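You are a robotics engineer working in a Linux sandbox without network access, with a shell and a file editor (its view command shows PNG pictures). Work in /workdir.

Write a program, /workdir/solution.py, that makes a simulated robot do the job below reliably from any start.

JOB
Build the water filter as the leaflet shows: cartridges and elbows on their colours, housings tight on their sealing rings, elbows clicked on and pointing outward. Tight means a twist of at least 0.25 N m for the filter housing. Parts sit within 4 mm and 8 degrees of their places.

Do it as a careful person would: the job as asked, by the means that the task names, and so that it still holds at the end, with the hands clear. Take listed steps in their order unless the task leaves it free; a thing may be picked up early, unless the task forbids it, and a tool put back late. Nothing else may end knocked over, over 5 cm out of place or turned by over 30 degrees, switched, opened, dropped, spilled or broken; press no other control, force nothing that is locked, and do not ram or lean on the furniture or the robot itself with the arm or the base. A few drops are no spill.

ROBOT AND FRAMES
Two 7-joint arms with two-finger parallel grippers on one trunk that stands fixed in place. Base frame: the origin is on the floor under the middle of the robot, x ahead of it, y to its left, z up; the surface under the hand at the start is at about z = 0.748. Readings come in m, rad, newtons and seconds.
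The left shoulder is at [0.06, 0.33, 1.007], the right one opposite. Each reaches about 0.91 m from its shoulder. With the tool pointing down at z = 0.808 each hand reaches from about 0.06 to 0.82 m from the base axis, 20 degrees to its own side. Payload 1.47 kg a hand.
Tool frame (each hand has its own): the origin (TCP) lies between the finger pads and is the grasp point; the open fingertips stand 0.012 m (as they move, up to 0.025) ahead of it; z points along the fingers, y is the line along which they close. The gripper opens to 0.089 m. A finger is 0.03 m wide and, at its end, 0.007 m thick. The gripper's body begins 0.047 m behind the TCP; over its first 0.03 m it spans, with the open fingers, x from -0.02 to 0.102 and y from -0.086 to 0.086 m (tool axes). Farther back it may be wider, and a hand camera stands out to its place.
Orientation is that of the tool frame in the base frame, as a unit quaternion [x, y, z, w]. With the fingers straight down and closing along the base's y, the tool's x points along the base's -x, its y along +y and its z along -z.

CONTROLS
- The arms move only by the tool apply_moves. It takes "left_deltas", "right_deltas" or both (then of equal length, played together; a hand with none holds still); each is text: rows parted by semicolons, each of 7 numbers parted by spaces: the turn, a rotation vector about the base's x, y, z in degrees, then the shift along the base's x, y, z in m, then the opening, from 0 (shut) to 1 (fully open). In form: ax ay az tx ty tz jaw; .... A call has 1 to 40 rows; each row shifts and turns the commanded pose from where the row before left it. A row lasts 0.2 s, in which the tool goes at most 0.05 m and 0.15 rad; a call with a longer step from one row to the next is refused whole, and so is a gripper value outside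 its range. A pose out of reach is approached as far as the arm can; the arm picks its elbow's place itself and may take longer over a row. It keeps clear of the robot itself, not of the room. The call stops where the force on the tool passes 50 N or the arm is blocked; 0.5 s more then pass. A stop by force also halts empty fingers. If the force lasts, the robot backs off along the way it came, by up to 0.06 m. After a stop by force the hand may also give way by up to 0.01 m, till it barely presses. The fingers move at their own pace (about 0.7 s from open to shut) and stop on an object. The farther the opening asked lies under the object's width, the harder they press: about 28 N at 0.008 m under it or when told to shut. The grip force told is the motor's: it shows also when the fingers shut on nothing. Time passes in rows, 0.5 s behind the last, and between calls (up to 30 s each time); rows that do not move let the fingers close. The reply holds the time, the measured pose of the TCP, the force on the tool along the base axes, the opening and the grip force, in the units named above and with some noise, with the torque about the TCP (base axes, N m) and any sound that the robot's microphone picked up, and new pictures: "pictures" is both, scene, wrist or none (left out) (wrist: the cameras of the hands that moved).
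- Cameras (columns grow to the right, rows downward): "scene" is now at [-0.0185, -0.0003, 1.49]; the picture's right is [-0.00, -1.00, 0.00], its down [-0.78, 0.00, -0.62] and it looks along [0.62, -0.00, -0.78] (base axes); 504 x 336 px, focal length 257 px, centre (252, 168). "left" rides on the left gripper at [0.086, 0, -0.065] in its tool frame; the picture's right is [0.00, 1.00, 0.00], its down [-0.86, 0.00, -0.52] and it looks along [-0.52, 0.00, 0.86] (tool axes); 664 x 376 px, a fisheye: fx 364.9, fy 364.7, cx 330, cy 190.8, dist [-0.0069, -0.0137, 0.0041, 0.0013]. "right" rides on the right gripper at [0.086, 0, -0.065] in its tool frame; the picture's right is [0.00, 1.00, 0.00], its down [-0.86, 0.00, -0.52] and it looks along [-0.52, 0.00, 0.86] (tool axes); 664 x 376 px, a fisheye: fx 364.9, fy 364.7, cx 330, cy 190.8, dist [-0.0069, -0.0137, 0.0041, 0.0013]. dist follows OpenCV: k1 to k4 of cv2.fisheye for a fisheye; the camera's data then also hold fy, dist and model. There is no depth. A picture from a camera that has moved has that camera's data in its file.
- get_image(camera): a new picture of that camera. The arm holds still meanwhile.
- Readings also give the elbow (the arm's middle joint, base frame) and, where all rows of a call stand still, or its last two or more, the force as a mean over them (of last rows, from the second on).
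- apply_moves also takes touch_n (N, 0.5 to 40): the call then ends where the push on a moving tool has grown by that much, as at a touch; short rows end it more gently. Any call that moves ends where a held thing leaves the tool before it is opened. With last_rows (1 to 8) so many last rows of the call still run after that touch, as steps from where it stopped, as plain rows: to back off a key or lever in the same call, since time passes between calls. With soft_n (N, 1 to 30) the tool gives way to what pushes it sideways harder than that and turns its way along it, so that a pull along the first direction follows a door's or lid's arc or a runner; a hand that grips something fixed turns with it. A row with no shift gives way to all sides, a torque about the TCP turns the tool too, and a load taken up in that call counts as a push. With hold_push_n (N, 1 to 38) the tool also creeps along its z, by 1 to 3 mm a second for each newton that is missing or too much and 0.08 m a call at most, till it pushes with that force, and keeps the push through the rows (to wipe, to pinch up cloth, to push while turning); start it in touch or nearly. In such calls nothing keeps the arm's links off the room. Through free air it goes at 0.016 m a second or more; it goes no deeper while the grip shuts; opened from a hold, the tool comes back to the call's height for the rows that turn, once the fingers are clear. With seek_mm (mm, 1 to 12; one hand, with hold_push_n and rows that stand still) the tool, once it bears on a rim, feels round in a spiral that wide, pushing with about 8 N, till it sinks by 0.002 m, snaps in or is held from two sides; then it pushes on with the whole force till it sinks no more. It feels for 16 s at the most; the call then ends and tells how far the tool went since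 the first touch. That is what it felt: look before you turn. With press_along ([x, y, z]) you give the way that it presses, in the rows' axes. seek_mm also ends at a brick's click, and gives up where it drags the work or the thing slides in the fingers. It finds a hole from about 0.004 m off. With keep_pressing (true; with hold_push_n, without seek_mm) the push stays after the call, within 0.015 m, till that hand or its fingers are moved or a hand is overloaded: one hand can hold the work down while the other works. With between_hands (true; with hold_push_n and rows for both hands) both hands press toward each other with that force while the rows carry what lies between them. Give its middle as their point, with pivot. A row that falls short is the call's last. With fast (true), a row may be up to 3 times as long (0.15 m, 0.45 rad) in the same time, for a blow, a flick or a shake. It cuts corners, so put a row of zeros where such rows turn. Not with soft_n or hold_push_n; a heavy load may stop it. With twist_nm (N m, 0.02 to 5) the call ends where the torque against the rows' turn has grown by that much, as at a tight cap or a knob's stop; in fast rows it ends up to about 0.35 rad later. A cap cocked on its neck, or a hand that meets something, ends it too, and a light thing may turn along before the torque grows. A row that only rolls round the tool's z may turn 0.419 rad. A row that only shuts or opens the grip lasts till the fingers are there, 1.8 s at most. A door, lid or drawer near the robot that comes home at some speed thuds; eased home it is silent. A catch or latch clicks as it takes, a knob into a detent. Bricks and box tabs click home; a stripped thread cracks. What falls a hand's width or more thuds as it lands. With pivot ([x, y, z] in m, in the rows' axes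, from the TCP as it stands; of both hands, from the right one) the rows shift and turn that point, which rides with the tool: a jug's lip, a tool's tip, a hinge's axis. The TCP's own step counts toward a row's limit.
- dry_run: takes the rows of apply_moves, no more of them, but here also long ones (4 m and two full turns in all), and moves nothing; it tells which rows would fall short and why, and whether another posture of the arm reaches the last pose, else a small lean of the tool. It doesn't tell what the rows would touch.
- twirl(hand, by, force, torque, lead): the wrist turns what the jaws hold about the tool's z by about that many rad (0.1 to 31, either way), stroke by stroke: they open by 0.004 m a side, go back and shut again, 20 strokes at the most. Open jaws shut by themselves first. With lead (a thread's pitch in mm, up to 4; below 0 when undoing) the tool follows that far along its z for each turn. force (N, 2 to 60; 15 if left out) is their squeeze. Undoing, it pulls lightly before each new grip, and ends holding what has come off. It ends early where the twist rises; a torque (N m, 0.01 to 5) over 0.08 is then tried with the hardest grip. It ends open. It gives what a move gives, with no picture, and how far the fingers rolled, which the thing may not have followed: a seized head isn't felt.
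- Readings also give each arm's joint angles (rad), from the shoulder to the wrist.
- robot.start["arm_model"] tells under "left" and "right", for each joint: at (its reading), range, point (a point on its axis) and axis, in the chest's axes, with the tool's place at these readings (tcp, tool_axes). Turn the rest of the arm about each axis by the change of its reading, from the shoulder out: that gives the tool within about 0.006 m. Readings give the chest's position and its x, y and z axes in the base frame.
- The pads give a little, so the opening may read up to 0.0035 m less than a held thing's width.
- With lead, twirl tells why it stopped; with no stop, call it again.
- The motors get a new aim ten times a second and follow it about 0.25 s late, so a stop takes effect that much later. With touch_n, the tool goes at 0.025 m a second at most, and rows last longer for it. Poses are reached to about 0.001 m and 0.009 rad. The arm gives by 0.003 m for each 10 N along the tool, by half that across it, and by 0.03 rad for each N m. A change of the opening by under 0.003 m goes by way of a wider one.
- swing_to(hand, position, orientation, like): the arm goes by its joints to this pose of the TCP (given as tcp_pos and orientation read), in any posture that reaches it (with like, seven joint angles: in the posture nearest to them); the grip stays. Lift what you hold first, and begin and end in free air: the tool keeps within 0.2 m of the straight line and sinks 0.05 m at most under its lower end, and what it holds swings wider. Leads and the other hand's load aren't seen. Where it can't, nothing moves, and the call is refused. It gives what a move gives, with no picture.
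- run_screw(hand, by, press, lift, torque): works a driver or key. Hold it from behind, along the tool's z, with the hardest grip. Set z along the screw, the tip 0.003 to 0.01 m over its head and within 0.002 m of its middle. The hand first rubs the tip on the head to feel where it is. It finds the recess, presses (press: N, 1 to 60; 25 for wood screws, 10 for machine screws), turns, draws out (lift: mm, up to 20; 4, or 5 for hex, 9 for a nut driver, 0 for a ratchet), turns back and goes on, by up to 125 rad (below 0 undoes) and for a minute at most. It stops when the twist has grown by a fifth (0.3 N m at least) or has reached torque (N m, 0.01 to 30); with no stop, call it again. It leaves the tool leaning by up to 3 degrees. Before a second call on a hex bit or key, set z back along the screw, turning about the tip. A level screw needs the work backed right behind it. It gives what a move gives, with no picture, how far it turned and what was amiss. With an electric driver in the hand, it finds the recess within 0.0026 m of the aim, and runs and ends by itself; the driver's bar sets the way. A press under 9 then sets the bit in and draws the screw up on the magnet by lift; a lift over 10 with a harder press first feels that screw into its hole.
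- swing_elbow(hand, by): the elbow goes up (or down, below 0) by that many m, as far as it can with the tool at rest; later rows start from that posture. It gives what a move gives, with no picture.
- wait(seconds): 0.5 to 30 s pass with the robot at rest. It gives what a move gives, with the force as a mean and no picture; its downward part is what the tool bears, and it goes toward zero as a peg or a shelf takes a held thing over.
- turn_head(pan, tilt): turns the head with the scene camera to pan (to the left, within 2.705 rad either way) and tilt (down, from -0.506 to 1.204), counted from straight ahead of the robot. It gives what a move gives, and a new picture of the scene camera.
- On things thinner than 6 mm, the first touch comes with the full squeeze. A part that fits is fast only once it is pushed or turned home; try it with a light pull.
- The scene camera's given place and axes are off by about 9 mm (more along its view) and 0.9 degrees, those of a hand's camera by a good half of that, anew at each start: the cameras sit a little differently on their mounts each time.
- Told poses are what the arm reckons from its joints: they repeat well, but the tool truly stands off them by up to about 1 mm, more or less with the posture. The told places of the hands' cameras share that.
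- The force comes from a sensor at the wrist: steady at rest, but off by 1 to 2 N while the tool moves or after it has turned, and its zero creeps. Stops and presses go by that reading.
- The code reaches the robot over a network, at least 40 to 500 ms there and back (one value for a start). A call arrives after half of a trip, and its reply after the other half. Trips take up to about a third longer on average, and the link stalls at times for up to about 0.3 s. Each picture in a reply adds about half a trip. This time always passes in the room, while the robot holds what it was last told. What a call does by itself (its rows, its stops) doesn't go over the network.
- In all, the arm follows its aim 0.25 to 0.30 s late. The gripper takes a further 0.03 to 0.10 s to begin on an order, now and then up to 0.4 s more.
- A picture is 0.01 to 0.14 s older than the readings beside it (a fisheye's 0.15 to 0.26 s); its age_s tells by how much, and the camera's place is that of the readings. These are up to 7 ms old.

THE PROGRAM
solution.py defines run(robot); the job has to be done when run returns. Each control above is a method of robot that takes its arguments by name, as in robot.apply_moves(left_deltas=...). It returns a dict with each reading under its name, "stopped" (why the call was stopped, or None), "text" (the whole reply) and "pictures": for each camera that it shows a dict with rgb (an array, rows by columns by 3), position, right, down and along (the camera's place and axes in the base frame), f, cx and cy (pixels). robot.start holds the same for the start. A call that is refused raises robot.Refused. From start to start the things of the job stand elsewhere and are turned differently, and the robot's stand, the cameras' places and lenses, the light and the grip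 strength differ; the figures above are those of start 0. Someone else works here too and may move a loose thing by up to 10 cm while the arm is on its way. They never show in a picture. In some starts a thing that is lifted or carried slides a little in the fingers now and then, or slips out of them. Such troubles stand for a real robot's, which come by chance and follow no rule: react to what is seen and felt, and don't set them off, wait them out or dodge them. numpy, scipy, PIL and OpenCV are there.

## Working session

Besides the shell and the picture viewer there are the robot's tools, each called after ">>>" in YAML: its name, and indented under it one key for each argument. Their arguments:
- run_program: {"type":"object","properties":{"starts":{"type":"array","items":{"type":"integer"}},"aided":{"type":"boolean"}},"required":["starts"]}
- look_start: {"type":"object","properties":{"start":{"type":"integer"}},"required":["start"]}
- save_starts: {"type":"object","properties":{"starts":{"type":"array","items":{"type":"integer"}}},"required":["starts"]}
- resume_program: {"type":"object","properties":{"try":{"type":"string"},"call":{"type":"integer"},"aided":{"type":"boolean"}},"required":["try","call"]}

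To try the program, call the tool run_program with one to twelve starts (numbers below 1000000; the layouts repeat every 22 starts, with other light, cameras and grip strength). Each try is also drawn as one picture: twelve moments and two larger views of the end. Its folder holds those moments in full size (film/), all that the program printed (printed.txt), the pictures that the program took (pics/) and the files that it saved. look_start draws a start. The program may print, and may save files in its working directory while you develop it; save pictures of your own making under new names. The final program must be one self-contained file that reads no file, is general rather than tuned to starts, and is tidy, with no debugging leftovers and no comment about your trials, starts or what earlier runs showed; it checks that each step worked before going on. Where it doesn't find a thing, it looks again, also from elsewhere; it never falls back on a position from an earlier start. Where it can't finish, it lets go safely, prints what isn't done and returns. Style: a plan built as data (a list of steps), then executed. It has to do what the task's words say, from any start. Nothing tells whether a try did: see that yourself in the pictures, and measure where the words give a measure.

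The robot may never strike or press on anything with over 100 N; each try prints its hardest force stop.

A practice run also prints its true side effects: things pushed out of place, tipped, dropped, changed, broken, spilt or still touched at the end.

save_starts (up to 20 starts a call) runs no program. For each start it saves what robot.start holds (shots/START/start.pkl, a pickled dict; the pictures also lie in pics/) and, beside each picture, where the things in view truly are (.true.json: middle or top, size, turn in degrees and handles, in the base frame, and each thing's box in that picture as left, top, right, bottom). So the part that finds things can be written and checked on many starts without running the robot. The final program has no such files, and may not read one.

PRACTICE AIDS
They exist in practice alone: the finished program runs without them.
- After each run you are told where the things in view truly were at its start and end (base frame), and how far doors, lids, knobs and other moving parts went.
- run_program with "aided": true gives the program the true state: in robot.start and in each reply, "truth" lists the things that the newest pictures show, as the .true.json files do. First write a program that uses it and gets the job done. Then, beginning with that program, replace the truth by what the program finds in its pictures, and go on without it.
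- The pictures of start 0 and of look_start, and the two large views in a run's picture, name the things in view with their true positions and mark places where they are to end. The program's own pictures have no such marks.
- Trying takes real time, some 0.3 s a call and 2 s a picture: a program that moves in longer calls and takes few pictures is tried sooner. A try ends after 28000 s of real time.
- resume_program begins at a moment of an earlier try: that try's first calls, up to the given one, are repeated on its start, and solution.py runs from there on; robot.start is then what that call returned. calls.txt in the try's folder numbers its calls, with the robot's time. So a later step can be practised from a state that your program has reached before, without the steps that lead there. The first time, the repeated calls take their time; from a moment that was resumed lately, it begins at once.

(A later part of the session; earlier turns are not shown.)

```bash
cd /workdir && cat src/85_fitting.py src/90_plan.py; cat dev/x9.py; cat runs/022_start29/log.txt | tail -40
```

```text
# ---------------------------------------------------------------------------
# Fitting the parts on the base
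# ---------------------------------------------------------------------------

# Heights of a part's lower end above the top of the base: where it is home, where it meets
# the rim of its seat, and where it is brought to.
HOME = {ELBOW: 0.0025, RING: 0.0, CARTRIDGE: 0.0005, HOUSING: 0.0045}
RIM = {ELBOW: 0.017, RING: 0.0175, CARTRIDGE: 0.0236, HOUSING: 0.0175}
ABOVE = {ELBOW: 0.032, RING: 0.036, CARTRIDGE: 0.038, HOUSING: 0.096}
ON_BOARD = (0.004, 0.004, 0.001, 0.004, 0.004, 0.02)
SEATED = (0.001, 0.001, 0.001, 0.01, 0.01, 0.1)
ASKEW = (0.003, 0.003, 0.006, 0.2, 0.2, 0.2)
PITCH = 0.004
RUNNING, TIGHTENING = (0.06, 0.15), (0.015, 0.38)   # turn of a row, and twist that ends a stroke


class Fitter(Handler):
    def sight_base(self, view):
        """Refine the base's pose in a close view; returns it as that view shows it."""
        scene = self.scene
        score, frame = refine(BASE.shape, scene.base, [view], ON_BOARD, scene.hiders(BASE), CLOSE,
                              tries=12)
        t = true_of("base", frame[:3, 3])  # DEV
        log("sight base", score, 1000 * (frame[:3, 3] - scene.base[:3, 3]), turn_between(scene.base, frame) / DEG, t and f"TRUE err {np.round(1000 * (frame[:3, 3] - t['centre'] - 0.006 * Z), 1)} {t['centre']} {t['yaw']}")  # DEV
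        scene.base_known = score > FOUND
        if not scene.base_known:
            raise Setback("the filter base was not seen where it was expected")
        scene.move_base(frame)
        return frame

    def bring(self, part, place):
        kind = part.kind
        goals = [self.scene.base @ place @ shift(Z * (HOME[kind] + 0.008))]
        if kind is CARTRIDGE:
            goals.append(goals[0] @ upside_down(kind.height))
        self.fetch(part, goals, ABOVE[kind] - HOME[kind] - 0.008)
        if (self.hand.tool @ self.in_hand)[2, 2] < 0:
            self.in_hand = self.in_hand @ upside_down(kind.height)

    def line_up(self, place, height):
        """Bring the held part to that height over a place, as pictures that hold both show them.

        Returns the tool pose at which the part would be level with the top of the base."""
        for _ in range(3):
            seat = self.sight_base(self.inspect()) @ place
            tool = self.tool_for(levelled(seat, seat[2, 3] + height))
            way = apart(self.hand.tool, tool)
            log("line up", 1000 * (tool[:3, 3] - self.hand.tool[:3, 3]))  # DEV
            self.hand.go(tool, pace=0.3, within=0.002)
            if way < 0.004:
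                break
        return shift(-Z * height) @ tool

    def lower(self, place):
        """Lower the held part until it bears, feeling for the opening if it meets the rim."""
        hand, part = self.hand, self.held
        rim = RIM[part.kind]
        for _ in range(2):
            bottom = self.line_up(place, rim + 0.004)
            hand.feel(bottom, 3, 0.0015)
            log("lowered", part.name, hand.tool[2, 3] - bottom[2, 3])  # DEV
            if hand.tool[2, 3] - bottom[2, 3] > rim - 0.003 and part.kind is not RING:
                hand.press([hand.aim] * 3, 5, seek_mm=4)
                log("sought", part.name, hand.tool[2, 3] - bottom[2, 3])  # DEV
            if hand.tool[2, 3] - bottom[2, 3] < rim - 0.002:
                return
            hand.go(shift(Z * 0.008) @ hand.aim)
        raise Setback(f"the {part.name} did not go over the rim of its seat")

    def examine(self, part, place):
        """Find the pose of a part that was let go on its place."""
        view, kind = self.hand.look(), part.kind
        base = self.sight_base(view)
        rated = [rate(kind, part.colour, base @ place @ shift(Z * (HOME[kind] + rise)), [view],
                      self.scene.hiders(part), spread, reaches=CLOSE, tries=tries)
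                 for rise, spread, tries in ((0, SEATED, 32), (0.006, ASKEW, 120))]
        score, frame = rated[int(rated[1][0] > rated[0][0] + 0.06)]
        part.frame = self.scene.base @ inverse(base) @ frame
        part.known = score > 0.75 * FOUND or part.seat is not None
        off = inverse(base @ place @ shift(Z * HOME[kind])) @ frame  # DEV
        log("VERIFY", part.name, rated[0][0], rated[1][0], 1000 * off[:3, 3], turn_between(pose(), off) / DEG, truth_error(part, frame))  # DEV

    def is_home(self, part, place):
        off = inverse(self.scene.base @ place @ shift(Z * HOME[part.kind])) @ part.frame
        angle = angle_between(off[:3, 2], Z) if part.kind.round else length(turn_between(pose(), off))
        return part.known and length(off[:3, 3]) < 0.0035 and angle < 6 * DEG

    def accept(self, part, place):
        if not self.is_home(part, place):
            raise Setback(f"the {part.name} was not seen home on its place")
        part.seat = place @ shift(Z * HOME[part.kind])

    def slip_on(self, part, place):
        """Put a ring round its neck, or a cartridge on its post."""
        if not self.is_home(part, place):
            self.bring(part, place)
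            self.lower(place)
            self.let_go()
            self.examine(part, place)
        self.accept(part, place)

    def click_on(self, part, place):
        """Press an elbow on its spigot, try it with a light pull and swivel it outward."""
        if part.seat is None:
            self.bring(part, place)
            self.lower(place)
        else:
            self.take(part, first_leg(self.hands, self.scene, part, [part.frame], 0))
        hand, part.seat = self.hand, None
        for force in (15, 20, 26):
            hand.press([hand.aim] * 10, force)
            if "snap" in hand.heard:
                break
        if not hand.feel(shift(Z * 0.005) @ hand.aim, 3, 0.0007):
            raise Setback(f"the {part.name} came off at a light pull")
        part.seat = place @ shift(Z * HOME[ELBOW])
        for _ in range(3):
            seat = self.sight_base(self.inspect()) @ place
            angle = turn_between(hand.tool @ self.in_hand, seat)[2]
            if abs(angle) < 2.5 * DEG:
                break
            hand.go(turn_about(seat[:3, 3], Z * angle) @ hand.aim, pace=0.3)
        self.let_go()
        self.examine(part, place)
        self.accept(part, place)

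    def screw_on(self, part, place):
        """Put a housing over its cartridge and screw it down on the ring."""
        if part.seat is None:
            self.bring(part, place)
            bottom = self.line_up(place, ABOVE[HOUSING] - 0.002)
            if self.hand.feel(shift(Z * (RIM[HOUSING] + 0.006)) @ bottom, 4, 0.005):
                raise Setback(f"the {part.name} met something on its way over the cartridge")
            self.lower(place)
            self.let_go()
            part.seat = place @ shift(Z * HOME[HOUSING])
        self.turn_until_tight(part)
        self.examine(part, place)
        self.accept(part, place)

    def turn_until_tight(self, part):
        """Run a housing down stroke by stroke, then tighten it slowly with a new grip."""
        frame = self.scene.base @ part.seat
        hand, first, sweep = best_stroke(self.hands, self.scene, part, frame)

        def at(angle):
            return shift(-Z * PITCH * angle / (2 * np.pi)) @ turn_about(frame[:3, 3], -Z * angle) @ first

        self.use(hand)
        hand.opening = loose = 2 * HOUSING.radius + SLACK
        self.travel(backed(first, HOVER))
        hand.feel(first, 5, 0.005)
        if apart(hand.tool, first) > 0.003:
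            hand.shunned.append(first)
            raise Setback(f"the fingers did not get round the {part.name}")
        turned, stops = 0, 0
        while stops < 2 and turned < 7 * np.pi:
            step, twist = TIGHTENING if stops else RUNNING
            hand.go(first)
            hand.grip(0)
            stopped = hand.press([at(angle) for angle in np.arange(step, 0.6 if stops else sweep, step)],
                                 4, twist_nm=twist)
            stops = stops + 1 if "torque" in (stopped or "") else 0
            angle = sweep / 2 - turn_between(at(sweep / 2), hand.tool)[2]
            turned += max(angle, 0.3)
            hand.grip(loose)
            hand.play([at(back) for back in np.linspace(angle, 0, int(abs(angle) / 0.11) + 2)])
        log("turned", turned / DEG)  # DEV
        hand.go(backed(first, HOVER), pace=0.5)
        if stops < 2:
            raise Setback(f"the {part.name} turned without getting tight")


# ---------------------------------------------------------------------------
# The plan, in the leaflet's order, and its execution
# ---------------------------------------------------------------------------

ATTEMPTS = 6


@dataclass
class Step:
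    skill: object
    part: str           # parts of the same name can stand in for each other
    place: np.ndarray
    where: str


def list_parts():
    return [Part("red elbow", ELBOW, "red"), Part("blue elbow", ELBOW, "blue"),
            Part("white cartridge", CARTRIDGE, "grey", -0.2),
            Part("black cartridge", CARTRIDGE, "grey", -1.7),
            Part("blue cartridge", CARTRIDGE, "blue"),
            *(Part("ring", RING, "dark line") for _ in NECKS),
            *(Part("housing", HOUSING, "pale") for _ in NECKS)]


def make_plan():
    plan = [Step(Fitter.click_on, f"{colour} elbow", place, f"{colour} spigot")
            for colour, place in SPIGOTS.items()]
    plan += [Step(Fitter.slip_on, "ring", place, f"{colour} neck") for colour, place in NECKS.items()]
    plan += [Step(Fitter.slip_on, f"{colour} cartridge", place, f"{colour} neck")
             for colour, place in NECKS.items()]
    plan += [Step(Fitter.screw_on, "housing", NECKS[colour], f"{colour} neck")
             for colour in ("black", "white", "blue")]
    return plan


def attempt(worker, step):
    """Try a step until it works or the attempts are used up; returns whether it worked."""
    log("=====", step.part, step.where)  # DEV
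    DEV["watch"] = step.part.split()[-1]  # DEV
    part = None
    for _ in range(ATTEMPTS):
        try:
            worker.recover()
            if part is None or part.seat is None:
                part = worker.choose(step.part, step.place)
            step.skill(worker, part, step.place)
            return True
        except Setback as setback:
            print(f"{step.part} on the {step.where}: {setback}")
            log("SETBACK", setback)  # DEV
    return False


def run(robot):
    robot = Spy(robot)  # DEV
    worker, plan, undone = Fitter(robot, list_parts()), make_plan(), []
    DEV["worker"] = worker  # DEV
    if "RESUME" in globals(): dev_restore(worker, RESUME); worker.get_to_know = lambda: 0; plan = plan[RESUME["step"]:]  # DEV
    if "RESUME" in globals(): Hand.unwind = lambda self: 0  # DEV
    for hand in worker.hands:
        hand.unwind()
    worker.get_to_know()
    for step in plan:
        DEV["step"] = 11 - len(plan) + [s is step for s in plan].index(True)  # DEV
        if any(other.where == step.where for other in undone) or not attempt(worker, step):
            undone.append(step)
    worker.recover()
    worker.travel(worker.hand.parking)
    for step in undone:
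        print(f"Not done: {step.part} on the {step.where}")
    if not undone:
        print("The water filter is built.")

def run(robot):
    robot=Spy(robot); w=Fitter(robot,parts()); DEV['worker']=w; DEV['watch']='ring'; DEV['truth']=robot.start['truth']
    hand=w.hands[0]; hand.opening=.069
    for h in w.hands: h.unwind()
    w.hands[1].go(w.hands[1].parking)
    def T(): t=true_of('ring',hand.tool[:3,3]); return np.array(t['centre']),t['tilt']
    def rep(n): print(n,hand.tool[:3,3].round(4),hand.width,hand.reply['left_grasp_force'],hand.reply['left_contact_force'][2],*T())
    R=DOWN; c,_=T(); g=shift(c+Z*.0155)@R
    hand.go(shift(Z*.15)@g,shift(Z*.03)@g); hand.look(); hand.feel(g,5)
    for p in RING_PINCHES: hand.grip(p)
    hand.go(shift(Z*.05)@g,shift((.38,.03,.83))@R,shift((.38,.03,.775))@R); hand.grip(.069); hand.go(shift((.38,.03,.81))@R); hand.look(); hand.grip(.066)
    for off,gap,pin in (((0,0),.0008,(.0575,)),((.001,.0015),.0008,RING_PINCHES),((-.001,-.0015),.0015,(.0575,)),((0,.001),.0003,(.0575,)),((0,.001),.0008,(.056,))):
        c,_=T(); hand.opening=.066; assert c[2]<.755
        top=shift((c[0]+off[0],c[1]+off[1],.775))@R; hand.go(top)
        hand.feel(shift(-Z*.02)@top,1.5,.001); rep('floor')
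        z=hand.tool[2,3]+fingertip(.059)-fingertip(hand.width)+gap
        g=shift((*top[:2,3],z))@R; hand.play([g]*3)
        for p in pin: hand.grip(p)
        rep('pinch'); hand.play([shift(Z*.01*k)@g for k in range(1,7)]); rep('lift')
        hand.play([shift(Z*.01*k+Z*.002)@g for k in range(5,-1,-1)]); hand.grip(.066); hand.go(shift(Z*.03)@g)
  #1 t2 l n6  p [0.5181, 0.0949, 1.0332] F [0.2, 0.1, -0.2] M [-0.04, 0.01, 0.01] w 0.0687 0.1 ez 1.29 J0.1,0.1,0.4,1.7,-0.1,1.3,-2.2   T[0.525, 0.03, 0.77] 0/-90
  #2 t4 r n6  p [0.4211, -0.2602, 1.1223] F [0.0, 0.0, 0.3] M [-0.01, -0.01, 0.0] w 0.0888 0 ez 1.27 J1.4,-0.6,-0.8,1.9,-0.4,1.7,-2.1   T[0.525, -0.15, 0.77] 0/-90
  #3 t10 r n28  p [0.3003, -0.4197, 1.0496] F [0.3, -0.1, 0.5] M [-0.01, 0.01, 0.01] w 0.0888 0 ez 1.23 J0.3,-0.9,-0.4,2.4,-0.3,1.5,0.0   T[0.525, -0.15, 0.77] 0/-90
  #4 t17 l n32  p [0.5252, 0.0299, 0.8157] F [0.0, 0.8, -0.5] M [-0.21, -0.07, 0.05] w 0.0687 0.1 ez 1.25 J0.4,0.5,0.2,1.9,-0.1,0.8,0.6   T[0.525, 0.03, 0.77] 0/-90
  #5 get_image
  #6 t20 l n18 {'touch_n': 5} p [0.5252, 0.029, 0.803] F [-0.1, -0.4, 1.0] M [0.07, -0.03, -0.01] w 0.0687 0.1 ez 1.24 J0.4,0.5,0.2,1.9,-0.1,0.8,0.6 stopped in row 9 (left hand): the force on the tool changed by as much as was asked  T[0.525, 0.03, 0.77] 0/-90
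  #7 t21 l n2  p [0.5253, 0.0301, 0.8029] F [0.0, -0.1, 0.0] M [0.01, -0.01, 0.01] w 0.058 0.1 ez 1.24 J0.4,0.5,0.2,1.9,-0.1,0.8,0.6   T[0.525, 0.03, 0.77] 0/-90
  #8 t22 l n2  p [0.5253, 0.03, 0.8029] F [0.1, 0.1, 0.0] M [-0.02, 0.02, 0.0] w 0.0629 0 ez 1.24 J0.4,0.5,0.2,1.9,-0.1,0.8,0.6   T[0.525, 0.03, 0.77] 0/-90
  #9 t23 l n2  p [0.5253, 0.0298, 0.8029] F [0.0, 0.3, 0.0] M [-0.04, 0.0, 0.0] w 0.058 0.1 ez 1.24 J0.4,0.5,0.2,1.9,-0.1,0.8,0.6   T[0.525, 0.03, 0.77] 0/-90
  #10 t26 l n15  p [0.3795, 0.0314, 0.7747] F [0.1, 0.0, 0.1] M [0.0, 0.01, 0.0] w 0.058 0.1 ez 1.28 J0.5,0.2,0.2,2.4,-0.1,0.5,0.8   T[0.525, 0.03, 0.77] 0/-90
  #11 t28 l n3  p [0.3807, 0.0294, 0.7749] F [0.0, 0.2, 0.0] M [-0.02, 0.0, 0.0] w 0.058 0 ez 1.28 J0.5,0.3,0.2,2.4,-0.1,0.5,0.8   T[0.525, 0.03, 0.77] 0/-90
  #12 t29 l n2  p [0.3806, 0.0295, 0.7749] F [0.0, 0.1, 0.0] M [0.0, 0.0, 0.0] w 0.0687 0.1 ez 1.28 J0.5,0.3,0.2,2.4,-0.1,0.5,0.8   T[0.525, 0.03, 0.77] 0/-90
  #13 t30 l n5  p [0.3801, 0.0295, 0.8099] F [0.2, 0.1, -0.1] M [0.0, 0.02, 0.0] w 0.0687 0 ez 1.29 J0.5,0.2,0.2,2.4,-0.1,0.6,0.8   T[0.525, 0.03, 0.77] 0/-90
  #14 get_image
  #15 t32 l n2  p [0.3801, 0.0295, 0.8098] F [0.1, 0.1, -0.2] M [-0.01, 0.02, -0.01] w 0.0659 0 ez 1.29 J0.5,0.2,0.2,2.4,-0.1,0.6,0.8   T[0.525, 0.03, 0.77] 0/-90
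Traceback (most recent call last):
  File "solution.py", line 1777, in run
    try: _run(robot)
         ~~~~^^^^^^^
  File "solution.py", line 1765, in run
    c,_=T(); hand.opening=.066; assert c[2]<.755
                                       ^^^^^^^^^
AssertionError
```

```bash
cd /workdir && cat src/10_geometry.py src/15_dev.py src/20_shapes.py
```

```text
import copy
import functools
import itertools
from dataclasses import dataclass, field

import cv2
import numpy as np
from scipy import ndimage
from scipy.optimize import linear_sum_assignment
from scipy.spatial.transform import Rotation

# ---------------------------------------------------------------------------
# Geometry: a pose is a 4 x 4 matrix, lengths are in m and angles in rad
# ---------------------------------------------------------------------------

X, Y, Z = np.eye(3)
DEG = np.pi / 180


def pose(axes=None, origin=(0, 0, 0)):
    result = np.eye(4)
    if axes is not None:
        result[:3, :3] = axes
    result[:3, 3] = origin
    return result


def shift(offset):
    return pose(origin=offset)


def turn(vector):
    return pose(cv2.Rodrigues(np.asarray(vector, float))[0])


def turn_about(point, vector):
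    return shift(point) @ turn(vector) @ shift(-np.asarray(point))


def nudge(six):
    """The pose given by three shifts and a rotation vector."""
    return shift(six[:3]) @ turn(six[3:])


def inverse(frame):
    return pose(frame[:3, :3].T, -frame[:3, :3].T @ frame[:3, 3])


def carry(frame, points):
    return np.asarray(points) @ frame[:3, :3].T + frame[:3, 3]


def turn_between(start, end):
    return Rotation.from_matrix(end[:3, :3] @ start[:3, :3].T).as_rotvec()


def blend(start, end, share):
    """The pose that share of the way from start to end."""
    return (shift(share * (end - start)[:3, 3])
            @ turn_about(start[:3, 3], share * turn_between(start, end)) @ start)


def apart(first, second):
    """How far two poses differ, with a turn counted at an arm of 0.1 m."""
    return max(length(first[:3, 3] - second[:3, 3]), 0.1 * length(turn_between(first, second)))


def length(vectors):
    return np.linalg.norm(vectors, axis=-1)


def unit(vectors):
    return vectors / np.maximum(length(vectors), 1e-12)[..., None]


def wrap(angle):
    return (angle + np.pi) % (2 * np.pi) - np.pi


def heading(vector):
    return np.arctan2(vector[1], vector[0])


def levelled(frame, height):
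    """The upright pose at that height that heads the way the given one does."""
    return shift((*frame[:2, 3], height)) @ turn(Z * heading(frame[:3, 0]))


def angle_between(first, second):
    return np.arccos(np.clip(unit(first) @ unit(second), -1, 1))


@dataclass
class Solid:
    """A box of three half sizes, or a tube of a middle radius, half wall and half height."""
    frame: np.ndarray
    half: tuple
    radius: float = None
    rounding: float = 0.0

    @property
    def size(self):
        return length(np.array(self.half)) + (self.radius or 0)

    def distance(self, points):
        local = (points - self.frame[:3, 3]) @ self.frame[:3, :3]
        x, y, z = local[..., 0], local[..., 1], local[..., 2]
        spans = (x, y, z) if self.radius is None else (np.hypot(x, y) - self.radius, z)
        over = np.array([np.abs(span) - half + self.rounding
                         for span, half in zip(spans, self.half)])
        return (np.sqrt((np.maximum(over, 0) ** 2).sum(0)) + np.minimum(over.max(0), 0)
                - self.rounding)

    def in_line(self, eye, points):
        """Whether the rays from the eye through the points meet the box round this solid."""
        start = carry(inverse(self.frame), eye)
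        rays = (points - eye) @ self.frame[:3, :3] + 1e-9
        half = self.half if self.radius is None else (*[self.radius + self.half[0]] * 2, self.half[1])
        middle, span = -start / rays, half / np.abs(rays)
        return np.maximum((middle - span).max(-1), 0) < (middle + span).min(-1)

    def moved(self, frame):
        return Solid(frame @ self.frame, self.half, self.radius, self.rounding)


def box(xs, ys, zs):
    spans = np.array([xs, ys, zs], float)
    return Solid(shift(spans.mean(1)), np.abs(spans[:, 1] - spans[:, 0]) / 2)


def tube(outer, low, high, inner=None, rounding=0.0):
    inner = -outer if inner is None else inner
    return Solid(shift(Z * (low + high) / 2), ((outer - inner) / 2, (high - low) / 2),
                 (outer + inner) / 2, rounding)


def distance_to(solids, points):
    return np.min([solid.distance(points) for solid in solids], axis=0)


# An edge is an array with a row for each of its points: place, direction and girth.
# With a girth, the point stands for one side of the outline of a rod that thick.

def line(start, end, girth=0.0, gap=0.003):
    start, end = np.array(start, float), np.array(end, float)
    count = max(2, int(length(end - start) / gap) + 1)
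    return np.column_stack([np.linspace(start, end, count),
                            np.tile(unit(end - start), (count, 1)), np.full(count, girth)])


def circle(radius, height, girth=0.0, gap=0.003):
    angles = np.linspace(0, 2 * np.pi, max(12, int(2 * np.pi * radius / gap)), endpoint=False)
    cos, sin, one = np.cos(angles), np.sin(angles), np.ones(len(angles))
    return np.column_stack([radius * cos, radius * sin, height * one, -sin, cos, 0 * one,
                            girth * one])


def flanks(radius, low, high, gap=0.003):
    return np.vstack([line(Z * low, Z * high, side * radius, gap) for side in (1, -1)])


def moved_edges(frame, *edges):
    rows = np.vstack(edges)
    return np.column_stack([carry(frame, rows[:, :3]), rows[:, 3:6] @ frame[:3, :3].T,
                            rows[:, 6]])


import pickle, base64, time  # DEV
DEV = {"calls": 0, "truth": [], "t": 0, "pics": 0}  # DEV
def log(*items):  # DEV
    text = " ".join(np.array2string(i, precision=4 if np.abs(i).max(initial=0) < 1.2 else 1, suppress_small=True, max_line_width=200) if isinstance(i, np.ndarray) else f"{i:.4g}" if isinstance(i, (float, np.floating)) else str(i) for i in items)  # DEV
    print(text, file=None if globals().get("OFFLINE") else open("log.txt", "a"))  # DEV
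def true_of(name, point):  # DEV
    things = [t for t in DEV["truth"] if name in t["name"]]  # DEV
    return min(things, key=lambda t: length(np.array(t["centre"]) - point)) if things else None  # DEV
def truth_error(part, frame):  # DEV
    point = carry(frame, (0.0036 * (part.kind.name == "elbow"), 0, part.kind.height / 2))  # DEV
    t = true_of(part.kind.name, point)  # DEV
    return "" if t is None else f"TRUE err {np.round(1000 * (point - t['centre']), 1)} at {t['centre']} tilt {t['tilt']}/{angle_between(frame[:3, 2], Z) / DEG:.1f} yaw {t['yaw']}"  # DEV
def dev_watch(point):  # DEV
    t = DEV.get("watch") and true_of(DEV["watch"], np.array(point))  # DEV
    return f"T{t['centre']} {t['tilt']}/{t['yaw']:.0f}" if t else ""  # DEV
class Spy:  # DEV
    def __init__(self, robot):  # DEV
        self._robot, self.start, self.Refused = robot, robot.start, robot.Refused  # DEV
    def __getattr__(self, name):  # DEV
        def call(**kw):  # DEV
            r = getattr(self._robot, name)(**kw)  # DEV
            DEV["calls"] += 1  # DEV
            if "truth" in r: DEV["truth"] = r["truth"]  # DEV
            h = "left" if "left_deltas" in kw else "right" if "right_deltas" in kw else kw.get("hand")  # DEV
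            if h and "t" in r:  # DEV
                DEV["t"] = r["t"]  # DEV
                ex = {k: v for k, v in r.items() if not (k.startswith(("left_", "right_", "chest", "head", "stopped")) or k in ("t", "text", "pictures", "truth") or "joints allow" in k)}  # DEV
                ex.update({k: v for k, v in r.items() if k.startswith(h) and k[len(h) + 1:] not in ("tcp_pos", "orientation", "contact_force", "moment", "width", "grasp_force", "joint angles", "elbow") and "joints allow" not in k and "mean" not in k})  # DEV
                log(f"  #{DEV['calls']} t{r['t']:.0f} {h[0]} n{kw.get(h + '_deltas', '').count(';') + 1}", {k: v for k, v in kw.items() if "deltas" not in k} or "", "p", r[h + "_tcp_pos"], "F", r[h + "_contact_force"], "M", r[h + "_moment"], "w", r[h + "_width"], r[h + "_grasp_force"], "ez", round(r[h + "_elbow"][2], 2), "J" + ",".join(f"{j:.1f}" for j in r[h + "_joint angles"]), (r["stopped"] or "").split("; the commanded")[0], ex or "", dev_watch(r[h + "_tcp_pos"]))  # DEV
            else:  # DEV
                log(f"  #{DEV['calls']} {name}")  # DEV
            return r  # DEV
        return call  # DEV
def dev_state(w):  # DEV
    s = w.scene  # DEV
    return dict(base=s.base, board=s.board, leaflet=s.leaflet, table=s.table and (s.table.frame, s.table.half), parts=[(p.frame, p.known, p.seat) for p in s.parts], cams=[(h.camera.mount, h.camera.white, h.opening) for h in w.hands], hand=w.hands.index(w.hand), held=w.held and s.parts.index(w.held), in_hand=w.in_hand, tool=w.hand.tool, width=w.hand.width, truth=DEV["truth"], step=DEV.get("step"), calls=DEV["calls"])  # DEV
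def dev_save(w):  # DEV
    if not globals().get("OFFLINE"): pickle.dump(dev_state(w), open("states.pkl", "ab"))  # DEV
def dev_restore(w, d):  # DEV
    s = w.scene  # DEV
    s.base, s.board, s.leaflet, s.table = d["base"], d["board"], d["leaflet"], d["table"] and Solid(*d["table"])  # DEV
    for p, v in zip(s.parts, d["parts"]): p.frame, p.known, p.seat = v  # DEV
    for h, v in zip(w.hands, d["cams"]): h.camera.mount, h.camera.white, h.opening = v  # DEV
    w.hand, w.held, w.in_hand, DEV["calls"] = w.hands[d["hand"]], None if d["held"] is None else s.parts[d["held"]], d["in_hand"], d["calls"]  # DEV


# ---------------------------------------------------------------------------
# The things of the job: their outlines, bodies and colours
# ---------------------------------------------------------------------------

@dataclass
class Shape:
    edges: np.ndarray
    solids: list


def fingertip(width):
    """How far the fingertips stand ahead of the TCP: the fingers swing on links."""
    return np.sqrt(0.055 ** 2 - (width / 2 - 0.009) ** 2) - 0.030


def finger_solids(width):
    pad, tip = width / 2, fingertip(width)
    pieces = [(0.016, 0, 0.007, 0.018, 0), (0.016, 0, 0.0115, 0.042, 0.016),
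              (0.018, 0.003, 0.021, 0.056, 0.038), (0.018, 0.012, 0.036, 0.07, 0.048)]
    return [box((-half, half), (side * (pad + inner), side * (pad + outer)),
                (tip - back, tip - front))
            for side in (1, -1) for half, inner, outer, back, front in pieces]


def finger_outline(width):
    corner = np.array([0, width / 2, fingertip(width)])
    spans = np.array([[(-11, 0.55, -1.7), (11, 0.55, -1.7)], [(-14.25, 0, -6), (-14.25, 0, -32)],
                      [(15, 2.5, -2.6), (15, 6, -2.6)], [(16, 6.95, -4), (16, 6.95, -14)],
                      [(9.65, 12.7, -19), (9.65, 12.7, -34)]]) / 1000
    return Shape(np.vstack([line(*((corner + span) * (1, side, 1)), gap=gap / 1000)
                            for span, gap in zip(spans, (1, 1, 0.3, 1, 1))
                            for side in (1, -1)]), [])


@dataclass(eq=False)
class Kind:
    """A kind of thing. A part's frame has its origin at the lower end and z along its axis."""
    name: str
    shape: Shape
    core: np.ndarray     # points that show the thing's colour from any side
    rests: list          # the ways it can rest: a pose on a floor at z = 0 and the turns to try
    radius: float = 0
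    height: float = 0
    round: bool = True
    seen: float = 0.45   # the least rating at which it counts as seen


def turns(step, start=0, end=360):
    return np.arange(start, end, step) * DEG


def lying(radius, roll=0):
    return shift(Z * radius) @ turn(Y * np.pi / 2) @ turn(Z * roll)


def upside_down(height):
    return shift(Z * height) @ turn(Y * np.pi)


def rectangle(half_x, half_y, gap=0.003, girth=0.0):
    corners = np.array([(1, 1, 0), (1, -1, 0), (-1, -1, 0), (-1, 1, 0)]) * (half_x, half_y, 0)
    sides = zip(corners, np.roll(corners, -1, axis=0))
    return np.vstack([line(start + 0.004 * unit(end - start), end - 0.004 * unit(end - start),
                           -girth, gap) for start, end in sides])


# The base's frame lies in the middle of its top face, with x from the red end to the blue one.
NECKS = {"white": shift((-0.088, 0.0119, 0)), "black": shift((0, 0.0119, 0)),
         "blue": shift((0.088, 0.0119, 0))}
SPIGOTS = {"red": shift((-0.148, -0.0181, 0)) @ turn(Z * np.pi),
           "blue": shift((0.148, -0.0181, 0))}
WHITE_SPOTS = np.array([(x, y, 0) for x in (-0.13, -0.044, 0.044, 0.13) for y in (-0.015, 0.04)])
BASE_HEIGHT, BOARD_HEIGHT, RAIL_HEIGHT = 0.036, 0.012, 0.008


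def make_base():
    """The base is picked out by its blue label."""
    edges = [moved_edges(shift(-Z * depth), rectangle(0.1622, 0.0525, gap, girth))
             for depth, gap, girth in ((0.002, 0.005, 0.002), (BASE_HEIGHT - 0.002, 0.008, -0.002))]
    solids = [box((-0.163, 0.163), (-0.053, 0.053), (-BASE_HEIGHT, 0))]
    for colour, neck in NECKS.items():
        edges.append(moved_edges(neck, circle(0.0203, 0.0175), circle(0.0059, 0.0236)))
        solids += [tube(0.0245, 0, 0.017, 0.021).moved(neck), tube(0.0055, 0, 0.023).moved(neck)]
        if colour != "white":
            edges.append(moved_edges(neck @ shift((0, -0.051, 0.0015)), rectangle(0.0368, 0.0075)))
    for spigot in SPIGOTS.values():
        edges.append(moved_edges(spigot, circle(0.011, 0.002)))
        solids.append(tube(0.0055, 0, 0.016).moved(spigot))
    core = np.array([(x, y, 0) for x in (0.058, 0.078, 0.098, 0.118) for y in (-0.034, -0.044)])
    return Kind("base", Shape(np.vstack(edges), solids), core, [(shift(Z * BASE_HEIGHT), turns(4))])


def make_leaflet():
    half, foot, ridge = 0.21, 0.099, np.array([0.049, 0, 0.265])
    edges = [line((-foot, -half, 0), (-foot, half, 0), gap=0.008)]
    edges += [line((-foot, y, 0), ridge + Y * y, gap=0.008) for y in (half, -half)]
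    solids = [box((0.03 - foot, foot - 0.02), (0.002 - half, half - 0.002), (0, 0.05))]
    for side in (-1, 1):
        rise = ridge - X * side * foot
        solids.append(box((-side * 0.001, -side * 0.02), (-half, half), (0, length(rise)))
                      .moved(shift(X * side * foot) @ turn(Y * np.arctan2(rise[0], rise[2]))))
    core = 0.15 * ridge - 0.85 * foot * X + np.outer(np.linspace(-0.2, 0.2, 21), Y)
    return Kind("leaflet", Shape(np.vstack(edges), solids), core, [(pose(), turns(2, -24, 25))])


def torus(radius, height, girth, gap=0.003):
    return np.vstack([circle(radius, height, side * girth, gap) for side in (1, -1)])


def make_elbow():
    spout = shift(Z * 0.0245) @ turn(Y * np.pi / 2)
    edges = [flanks(0.0098, 0.002, 0.028, 0.002), circle(0.0096, 0.0006, gap=0.002),
             circle(0.006, 0.0003, gap=0.002), circle(0.007, 0.0334, gap=0.002),
             torus(0.0068, 0.0287, 0.003),
             moved_edges(spout, flanks(0.0069, 0.0105, 0.015, 0.001), circle(0.0069, 0.0165),
                         circle(0.0064, 0.0189, gap=0.002), circle(0.0064, 0.0211, gap=0.0015))]
    solids = [tube(0.0097, 0.0005, 0.0287), tube(0.0101, 0.01, 0.032, rounding=0.0033),
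              tube(0.007, 0.01, 0.0334), tube(0.0069, 0, 0.0165).moved(spout),
              tube(0.0054, 0, 0.02).moved(spout), tube(0.0064, 0.0189, 0.0211).moved(spout)]
    core = np.array([(0, 0, 0.006), (0, 0, 0.016), (0, 0, 0.026), (0.011, 0, 0.025)])
    rests = [(rest, turns(20)) for rest in (pose(), upside_down(0.033), lying(0.01, 80 * DEG),
                                            lying(0.01, -80 * DEG))]
    return Kind("elbow", Shape(np.vstack(edges), solids), core, rests, 0.01, 0.033,
                round=False, seen=0.48)


def make_ring():
    shape = Shape(torus(0.0272, 0.00225, 0.00225), [tube(0.0287, 0.0008, 0.0037, 0.0257)])
    return Kind("ring", shape, circle(0.0272, 0.00225, gap=0.008)[:, :3],
                [(shift(Z * RAIL_HEIGHT), [0]), (pose(), [0])], 0.0295, 0.0045, seen=0.58)


def make_cartridge():
    edges = [flanks(0.0175, 0.004, 0.076)]
    edges += [circle(radius, z) for radius in (0.0178, 0.0065) for z in (0.0005, 0.0795)]
    return Kind("cartridge", Shape(np.vstack(edges), [tube(0.0175, 0.0005, 0.0795)]),
                np.outer(np.linspace(0.012, 0.068, 5), Z),
                [(pose(), [0]), (lying(0.018), turns(10, end=180))], 0.018, 0.08, seen=0.58)


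def make_housing():
    edges = [circle(0.029, 0.0003), circle(0.0256, 0.0003, gap=0.005), circle(0.0296, 0.0142),
             circle(0.0249, 0.0142), flanks(0.0294, 0.002, 0.012), flanks(0.0281, 0.02, 0.07, 0.005),
             circle(0.0288, 0.0746), flanks(0.0294, 0.076, 0.09), torus(0.0214, 0.0906, 0.008),
             circle(0.0251, 0.0993)]
    solids = [tube(0.0292, 0.0003, 0.0142, 0.0253), tube(0.029, 0.0746, 0.091),
              tube(0.0294, 0.076, 0.0986, rounding=0.008), tube(0.025, 0.09, 0.0993)]
    core = np.vstack([circle(0.016, 0.087, gap=1)[::2, :3], circle(0.026, 0.008, gap=1)[1::3, :3]])
    return Kind("housing", Shape(np.vstack(edges), solids), core,
                [(pose(), [0]), (lying(0.0295), turns(10)), (upside_down(0.099), [0])],
                0.0295, 0.099, seen=0.5)


BOARD = Shape(rectangle(0.33, 0.15, 0.008),
              [box((-0.329, 0.329), (-0.149, 0.149), (-BOARD_HEIGHT, 0))]
              + [box((x - 0.0025, x + 0.0025), (-0.129, -0.061), (0, RAIL_HEIGHT))
                 for x in (-0.11, -0.07, -0.02, 0.02, 0.07, 0.11)])
BASE, LEAFLET = make_base(), make_leaflet()
ELBOW, RING, CARTRIDGE, HOUSING = make_elbow(), make_ring(), make_cartridge(), make_housing()
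```

```bash
cd /workdir && cat src/30_vision.py src/40_search.py; cat dev/build.py dev/ed.py dev/s.sh dev/sb.sh dev/head.py
```

```text
# ---------------------------------------------------------------------------
# Pictures, and fitting the outline of a shape to them
# ---------------------------------------------------------------------------

# Bounds on log(red / blue), on log(green / the other two) and on log(brightness / white).
COLOURS = {"paper": ((-0.1, 0.3), (-0.06, 0.085), (-1.25, 9)),
           "pale": ((-0.33, 0.22), (-0.06, 0.06), (-1.4, 9)),
           "grey": ((-0.25, 0.22), (-0.12, 0.065), (-9, 9)),
           "black": ((-0.3, 0.46), (-0.12, 0.12), (-9, -1.7)),
           "shaded": ((0.06, 0.32), (0, 0.105), (-9, -0.3)),
           "blue": ((-9, -0.5), (-9, 9), (-9, 9)),
           "bluish": ((-9, -0.3), (-9, 9), (-9, 9)),
           "red": ((0.45, 9), (-9, -0.18), (-9, 9)),
           "green": ((-0.35, 0.1), (0.06, 9), (-1.4, 9)),
           "wood": ((0.25, 0.9), (-0.08, 0.15), (-9, 9))}
IN_POOR_LIGHT = {"grey": "grey or black or shaded", "pale": "pale or shaded", "blue": "bluish"}
COLOUR_BLUR = (0.12, 0.04, 0.5)
SLANTS = 8
CAMERA = pose([[-0.00061, -0.85592, -0.5171], [1, -0.0005, -0.00036], [0, -0.5171, 0.85592]],
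              (0.08658, -0.00018, -0.06483))    # in the tool's frame, before its mount is learnt


@dataclass
class Camera:
    """What is learnt about a hand's camera: how it sits on its mount and how it shows white."""
    mount: np.ndarray = field(default_factory=pose)
    white: np.ndarray = field(default_factory=lambda: np.full(3, 170.0))


class View:
    """A picture of a hand's fisheye camera."""

    def __init__(self, picture, tool, width, camera):
        left, _, right = np.linalg.svd(
            np.column_stack([picture["right"], picture["down"], picture["along"]]))
        self.told = pose(left @ right, tool[:3, 3]) @ shift(-inverse(CAMERA)[:3, 3])
        self.focal = np.array([picture["f"], picture["fy"]])
        self.centre = np.array([picture["cx"], picture["cy"]])
        self.lens = np.r_[picture["dist"][::-1], 1]
        self.image = cv2.GaussianBlur(np.asarray(picture["rgb"], np.float32), (0, 0), 0.8)
        self.tool, self.width = tool, width
        self.set_camera(camera)

    def set_camera(self, camera):
        self.frame, self.white = self.told @ camera.mount, camera.white
        self.eye = self.frame[:3, 3]
        self.open = np.zeros(self.image.shape[:2], np.float32)
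        self.open[4:-4, 4:-4] = 1
        for solid in finger_solids(self.width):
            corners = np.array(list(itertools.product((-1, 1), repeat=3))) * (solid.half + 0.0008)
            pixels = self.project(carry(self.tool @ solid.frame, corners))
            cv2.fillConvexPoly(self.open, cv2.convexHull(pixels.round().astype(np.int32)), 0)

    def pixels(self, points):
        """Where points, given in the camera's frame, show in the picture."""
        across = np.maximum(np.hypot(points[..., 0], points[..., 1]), 1e-9)
        angle = np.arctan2(across, points[..., 2])
        scale = angle * np.polyval(self.lens, angle ** 2) / across
        return points[..., :2] * scale[..., None] * self.focal + self.centre

    def project(self, points):
        return self.pixels(carry(inverse(self.frame), points))

    def shows(self, points, hiders=()):
        shown = sample(self.open, self.project(points)) > 0.9
        return shown & ~hidden(points, self.eye, hiders)

    def likeness(self, colour, pixels):
        """From 0 to 1, how well the picture has that colour at the pixels."""
        if " or " in colour:
            return np.max([self.likeness(one, pixels) for one in colour.split(" or ")], axis=0)
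        if colour == "dark line":
            grey = np.log(self.image.mean(2) + 4)
            dip = cv2.morphologyEx(grey, cv2.MORPH_BLACKHAT, np.ones((21, 21)))
            return np.clip(sample(dip, pixels) / 0.3 - 0.7, 0, 1)
        red, green, blue = np.moveaxis(np.log(sample(self.image, pixels) / self.white + 0.02), -1, 0)
        traits = (red - blue, green - (red + blue) / 2, (red + green + blue) / 3)
        return np.prod([np.clip(np.minimum(trait - low, high - trait) / blur + 0.5, 0, 1)
                        for trait, (low, high), blur in zip(traits, COLOURS[colour], COLOUR_BLUR)],
                       axis=0)

    def edges_near(self):
        """For each slant of an edge, a map from 0 to 1 of whether one lies near a pixel."""
        right, down = (cv2.Sobel(self.image, -1, dx, 1 - dx, scale=1 / 8) for dx in (1, 0))
        slopes = [length(right * np.cos(angle) + down * np.sin(angle)).astype(np.float32)
                  for angle in np.arange(SLANTS) * np.pi / SLANTS]
        scale = np.sqrt(self.image.mean(2) + 20)
        maps = [np.clip((slope - slopes[k - SLANTS // 2]) / scale / 0.4 - 0.25, 0, 1) * self.open
                for k, slope in enumerate(slopes)]
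        return np.array([cv2.GaussianBlur(cv2.dilate(m, np.ones((4, 4))), (0, 0), 1.5) for m in maps])


def sample(image, pixels):
    rows = pixels.astype(np.float32).reshape(-1, pixels.shape[-2], 2)
    values = cv2.remap(image, rows, None, cv2.INTER_LINEAR, borderMode=cv2.BORDER_REPLICATE)
    return values.reshape(pixels.shape[:-1] + image.shape[2:])


RAY_STEPS = np.r_[0.001, np.arange(0.002, 0.03, 0.002), np.arange(0.03, 0.15, 0.008)]


def hidden(points, eye, solids):
    """Which of the points have a solid between them and the eye."""
    result = np.zeros(len(points), bool)
    toward = unit(eye - points)
    for solid in solids:
        offset = solid.frame[:3, 3] - points
        near = ~result & (length(np.cross(offset, toward)) < solid.size)
        if near.any():
            skip = np.maximum((offset * toward)[near].sum(1, keepdims=True) - solid.size, 0)
            steps = np.minimum(skip + RAY_STEPS, length(eye - points[near])[:, None])
            rays = points[near, None] + toward[near, None] * steps[..., None]
            result[near] = (solid.distance(rays) < -0.0004).any(1)
    return result


@dataclass
class Sight:
    """A shape as one view should show it; place(x) is its pose in the camera's frame."""
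    view: View
    shape: object
    place: object
    hiders: tuple = ()
    masked: bool = True

    def outline(self, x):
        """The visible edge points in the shape's frame, with their pixels and normals."""
        frame = self.place(x)
        eye = inverse(frame)[:3, 3]
        places, directions, girths = np.hsplit(self.shape.edges, [3, 6])
        toward = eye - places
        toward -= directions * (toward * directions).sum(1, keepdims=True)
        sine = np.minimum(np.abs(girths) / (length(toward)[:, None] + 1e-9), 1)
        points = (places + girths * np.sqrt(1 - sine ** 2) * np.cross(directions, unit(toward))
                  + np.abs(girths) * sine * unit(toward))
        pixels = self.view.pixels(carry(frame, points))
        keep = (sine[:, 0] < 0.9) & (pixels > 4).all(1)
        keep &= (pixels < np.array(self.view.open.shape[::-1]) - 5).all(1)
        if self.masked:
            keep &= sample(self.view.open, pixels) > 0.9
        keep[keep] = ~hidden(points[keep], eye, self.shape.solids)
        keep[keep] = ~hidden(carry(self.view.frame @ frame, points[keep]), self.view.eye,
                             self.hiders)
        points, pixels = points[keep], pixels[keep]
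        along = unit(self.view.pixels(carry(frame, points + 1e-4 * directions[keep])) - pixels)
        self.kept = keep  # DEV
        return points, pixels, along[:, ::-1] * (1, -1)

    def match(self, x, reach):
        """Look for an edge of the picture within reach pixels of each outline point."""
        self.points, self.pixels, self.normals = self.outline(x)
        self.offsets = self.weights = np.zeros(len(self.points))
        if len(self.points) == 0:
            return
        steps = np.arange(-reach - 1.5, reach + 1.6, 0.5)
        centres = self.pixels[:, None] + self.normals[:, None] * steps[:, None]
        aside = 1.5 * self.normals[:, None, ::-1] * (1, -1)
        left, middle, right = (sample(self.view.image, centres + k * aside) for k in (-1, 0, 1))
        profile = (left + middle + right) / 3
        across = length(profile[:, 2:] - profile[:, :-2])
        along = length(right - left)[:, 1:-1] / 3
        strength = np.maximum(across - along, 0) / np.sqrt(profile[:, 1:-1].mean(2) + 20)
        peaks = (across[:, 1:-1] >= across[:, 2:]) & (across[:, 1:-1] > across[:, :-2])
        merit = peaks * np.sqrt(strength[:, 1:-1]) * np.exp(-(steps[2:-2] / reach) ** 2)
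        rows, best = np.arange(len(merit)), merit.argmax(1)
        before, top, after = (across[rows, best + k] for k in range(3))
        fraction = (before - after) / np.minimum(before - 2 * top + after, -1e-6) / 2
        self.offsets = steps[best + 2] + 0.5 * np.clip(fraction, -1, 1)
        self.weights = np.clip(strength[rows, best + 1] / 0.4 - 0.25, 0, 1) * peaks[rows, best]

    def misses(self, x):
        moved = self.view.pixels(carry(self.place(x), self.points)) - self.pixels
        return (moved * self.normals).sum(1) - self.offsets


def align(sights, spread, reaches=(8, 5, 3, 2), start=None, least=0):
    """Find the x, expected within spread of zero, that lays the outlines on the pictures.

    Returns x and the share of the outline that has an edge of the picture under it, counted
    out of that many points at the least."""
    spread = np.array(spread, float)
    x = np.zeros(len(spread)) if start is None else np.array(start, float)

    def misses(at):
        return np.concatenate([sight.misses(at) for sight in sights])

    for reach in reaches:
        for sight in sights:
            sight.match(x, reach)
        weights = np.concatenate([sight.weights for sight in sights])
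        if len(weights) < 8:
            return x, 0.0
        miss = misses(x)
        slopes = np.column_stack([(misses(x + 1e-3 * step) - miss) / 1e-3
                                  for step in np.diag(spread)])
        change = np.zeros(len(x))
        for tolerance in reach * np.array([1, 0.6, 0.4, 0.3, 0.25]):
            left = miss + slopes @ change
            trust = weights / (1 + (left / tolerance) ** 2)
            change = -np.linalg.solve((slopes.T * trust) @ slopes + np.eye(len(x)),
                                      slopes.T @ (trust * miss) + x / spread)
        x = x + change * spread
    return x, float(weights @ np.exp(-(misses(x) / 1.3) ** 2) / max(len(weights), least))


# ---------------------------------------------------------------------------
# Finding things in the pictures
# ---------------------------------------------------------------------------

CELL = 0.004


def grid(xs, ys, step=CELL):
    x, y = np.meshgrid(np.arange(xs[0], xs[1] + 1e-9, step), np.arange(ys[0], ys[1] + 1e-9, step),
                       indexing="ij")
    return np.stack([x, y, 0 * x], axis=-1)


def colour_share(colour, views, points, hiders=()):
    """How well the views that show the points agree that they have the colour."""
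    total, count = 0, 1e-6
    for view in views:
        pixels = view.project(points)
        shown = view.shows(points, hiders) if hiders else sample(view.open, pixels) > 0.9
        total, count = total + shown * view.likeness(colour, pixels), count + shown
    return total / count


def unexplained(colour, views, points, known):
    """Like colour_share, but a view has no say where a known solid may give it that colour."""
    total, count = 0, 0.2
    for view in views:
        pixels = view.project(points)
        shown = sample(view.open, pixels) > 0.9
        likeness = shown * view.likeness(colour, pixels)
        for solid in known:
            asked = shown & (likeness > 0.1)
            shown[asked] = ~solid.in_line(view.eye, points[asked])
        total, count = total + shown * likeness, count + shown
    return total / count


def shade_of(views, points, hiders):
    """The logarithm of how bright the points look, compared with white."""
    near = nearest_views(views, points[-1], hiders) or views
    return np.log(np.quantile([sample(view.image, view.project(points)) / view.white
                               for view in near], 0.7))


def patch(colour, views, points):
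    """The corners of the rectangle round the largest patch of a colour on a level grid."""
    labels, _ = ndimage.label(ndimage.binary_opening(colour_share(colour, views, points) > 0.5,
                                                     iterations=2))
    if not labels.any():
        return None
    largest = points[labels == np.bincount(labels[labels > 0]).argmax()]
    corners = cv2.boxPoints(cv2.minAreaRect(largest[:, :2].astype(np.float32)))
    return np.column_stack([corners, largest[:4, 2]])


def slab(corners, thickness):
    """The solid under a level rectangle; its x lies along the longer side."""
    short, long = sorted(np.diff(corners[:3], axis=0), key=length)
    frame = shift(corners.mean(0) - Z * thickness / 2) @ turn(Z * heading(long))
    return Solid(frame, np.array([length(long), length(short), thickness]) / 2)


def blobs(strength, core, count):
    """The cells of a map where a thing with these core points, turned any way, may be."""
    radii = length(core[:, :2] - core[:, :2].mean(0)) / CELL
    size = int(radii.max()) + 3
    distances = np.hypot(*np.mgrid[-size:size + 1, -size:size + 1])
    bands = [np.exp(-(distances - radius) ** 2 / 2) for radius in radii]
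    response = cv2.filter2D(strength, -1, np.mean([band / band.sum() for band in bands], axis=0),
                            borderType=cv2.BORDER_CONSTANT)
    response -= 0.9 * cv2.GaussianBlur(response, (0, 0), size + 5)
    peaks = (response == ndimage.maximum_filter(response, size + 3)) & (response > 0.04)
    return [tuple(cell) for cell in np.argwhere(peaks)[np.argsort(-response[peaks])[:count]]]


def best_shift(kind, colour, frame, views, shifts, hiders):
    """The rating and pose of the shift that has the right colour and the most edges near."""
    share = colour_share(colour, views, carry(frame, kind.core) + shifts[:, None]).mean(1)
    likely = share >= 0.7 * share.max()
    shape, shifts = kind.shape, shifts[likely]
    total, count = np.zeros(len(shifts)), 15
    for view in views:
        seen = inverse(view.frame) @ frame
        points, _, normals = Sight(view, shape, lambda _: seen, hiders).outline(None)
        every = len(shape.edges) // 70 + 1
        slants = np.round(heading(normals[::every].T) / np.pi * SLANTS).astype(int) % SLANTS
        pixels = view.project(carry(frame, points[::every]) + shifts[:, None]).round().astype(int)
        pixels = np.clip(pixels, 0, np.array(view.open.shape[::-1]) - 1)
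        total += view.edges_near[slants, pixels[..., 1], pixels[..., 0]].sum(1)
        count += len(slants)
    total *= np.sqrt(share[likely])
    return total.max() / count, shift(shifts[total.argmax()]) @ frame


def refine(shape, frame, views, spread, hiders=(), reaches=(6, 4, 3, 2), pivot=None, tries=0,
           least=0):
    """Fit a pose to the views; spread is its doubt along and about the axes of the pivot.

    With tries, the fit is also begun from that many scattered poses, and again round the best."""
    pivot = shift(carry(frame, shape.edges[:, :3].mean(0))) if pivot is None else pivot
    rest = inverse(pivot) @ frame
    sights = [Sight(view, shape, lambda x, seen=inverse(view.frame) @ pivot: seen @ nudge(x) @ rest,
                    hiders) for view in views]
    least = max(least, 0.9 * sum(len(sight.outline(np.zeros(6))[0]) for sight in sights))
    x, score = align(sights, spread, reaches, least=least)
    scatter = np.random.default_rng(0).normal(size=(tries, 6)) * spread
    for offsets in (scatter * np.linspace(0.3, 1.8, tries)[:, None], 0.3 * scatter[::4]):
        fits = [(x, score)] + [align(sights, spread, reaches, x + offset, least) for offset in offsets]
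        x, score = max(fits, key=lambda fit: fit[1] - 0.025 * np.hypot(1.5, length(fit[0] / spread)))
    return score, pivot @ nudge(x) @ rest


RESTING = (0.01, 0.01, 0.001, 0.015, 0.015, 0.3)
PROPPED = (0.006, 0.006, 0.008, 0.2, 0.2, 0.3)


def rate(kind, colour, frame, views, hiders, spread=RESTING, **options):
    """Refine a pose, and rate it from 0 to 1 by outline and colour."""
    score, frame = refine(kind.shape, frame, views, spread, hiders, **options)
    share = colour_share(colour, views, carry(frame, kind.core), hiders)
    return score * min(1, 0.2 + np.quantile(share, 0.5) * 1.2), frame


def search(kind, colour, views, floor, hiders=(), count=6, propped=False):
    """Rated poses, best first, of a thing resting somewhere on a grid of floor points.

    With propped, it may also lean on something."""
    reach = 0.01 + 0.3 * length(kind.shape.edges[:, :3] - kind.core.mean(0)).max()
    shifts = grid((-reach, reach), (-reach, reach)).reshape(-1, 3)
    guesses = []
    for rest, angles in kind.rests:
        core = carry(rest, kind.core)
        centre = core.mean(0)
        points = floor + Z * np.quantile(core[:, 2], 0.75)
        strength = unexplained(colour, views, points, hiders) ** 2 * (floor[..., 2] > 0)
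        for cell in blobs(strength, core, count):
            near = nearest_views(views, points[cell], hiders)
            frames = [shift(floor[cell]) @ turn(Z * angle) @ shift(centre * (-1, -1, 0)) @ rest
                      for angle in angles]
            tried = [best_shift(kind, colour, frame, near[:2], shifts, hiders)
                     for frame in frames if near]
            guesses += [(*guess, near) for guess in best_first(tried)[:2]]
    options = {"spread": PROPPED, "tries": 40} if propped else {}
    return best_first(rate(kind, colour, frame, near, hiders, least=len(kind.shape.edges) / 2, **options)
                      for _, frame, near in best_first(guesses)[:2 * count])


def nearest_views(views, point, hiders, count=3):
    showing = [view for view in views if view.shows(point[None], hiders)[0]]
    return sorted(showing, key=lambda view: length(view.eye - point))[:count]


def best_first(rated):
    return sorted(rated, key=lambda item: -item[0])
import glob,sys,re,pickle,base64
def text(): return ''.join(open(f).read() for f in sorted(glob.glob('/workdir/src/[0-9]*.py')))
def states(run):
    out=[]
    with open(f'/workdir/runs/{run}/states.pkl','rb') as f:
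        while True:
            try: out.append(pickle.load(f))
            except EOFError: return out
GUARD='''
_run=run
def run(robot):
    import traceback
    try: _run(robot)
    except Exception as e: log(traceback.format_exc()); print("CRASH",repr(e)[:150])
'''
if __name__=='__main__':
    a=sys.argv[1:]; t=text()
    if a==['final']:
        t=''.join(l for l in t.splitlines(True) if not l.rstrip().endswith('# DEV')); t=re.sub(r'\n{4,}','\n\n\n',t)
    else:
        for f in a:
            if '@' in f:
                run,c=f.split('@'); d=[d for d in states(run) if d['calls']==int(c)][-1]
                t+=f"\nRESUME=pickle.loads(base64.b64decode({base64.b64encode(pickle.dumps(d))!r}))\n"
            else: t+=open(f).read()
        t+=GUARD
    compile(t,'solution.py','exec'); open('/workdir/solution.py','w').write(t)
def sub(f,a,b):
    import glob
    f=glob.glob(f'/workdir/src/{f}*.py')[0]; t=open(f).read(); assert t.count(a)==1,(f,a,t.count(a)); open(f,'w').write(t.replace(a,b))
def between(f,a,b,new):
    import glob
    f=glob.glob(f'/workdir/src/{f}*.py')[0]; t=open(f).read(); assert t.count(a)==1,(f,a,t.count(a)); i=t.index(a); j=t.index(b,i+1) if b else len(t); open(f,'w').write(t[:i]+new+t[j:])
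#!/bin/bash
/workdir/dev/show.sh $1 $2 $3 ${4:-230} | sed -E 's/\{touch_n: ([0-9.]+)\}/f\1/; s/twist_nm/tw/; s/hold_push_n/hp/; s/TRUE err/E/; s/stopped in row ([0-9]+) \([a-z]+ hand\):/STOP \1/; s/ Mz -?0.0[012]? / /; s/([^0-9])0\.([0-9])/\1.\2/g; s/[a-z]+ hand out of reach,approached as far as the arm can/OOR/; s/the torque grew by the amount asked/TQ/'
#!/bin/bash
# setbacks with call numbers
for r in "$@"; do for d in /workdir/runs/$r*; do echo -n "$(basename $d): "; awk '/^  #/{c=substr($1,2)+0} /^SETBACK/{s=$0; sub(/SETBACK (the )?/,"",s); sub(/stopped in row.*left the tool.*/,"SLIP",s); sub(/was not /,"!",s); printf "%d %s; ",c,substr(s,1,26)}' $d/log.txt; echo; done; done

def parts(): return [Part('red elbow',ELBOW,'red'),Part('blue elbow',ELBOW,'blue'),Part('white cartridge',CARTRIDGE,'grey',-.2),Part('black cartridge',CARTRIDGE,'grey',-1.7),Part('blue cartridge',CARTRIDGE,'blue')]+[Part('ring',RING,'dark line') for _ in range(3)]+[Part('housing',HOUSING,'pale') for _ in range(3)]
```

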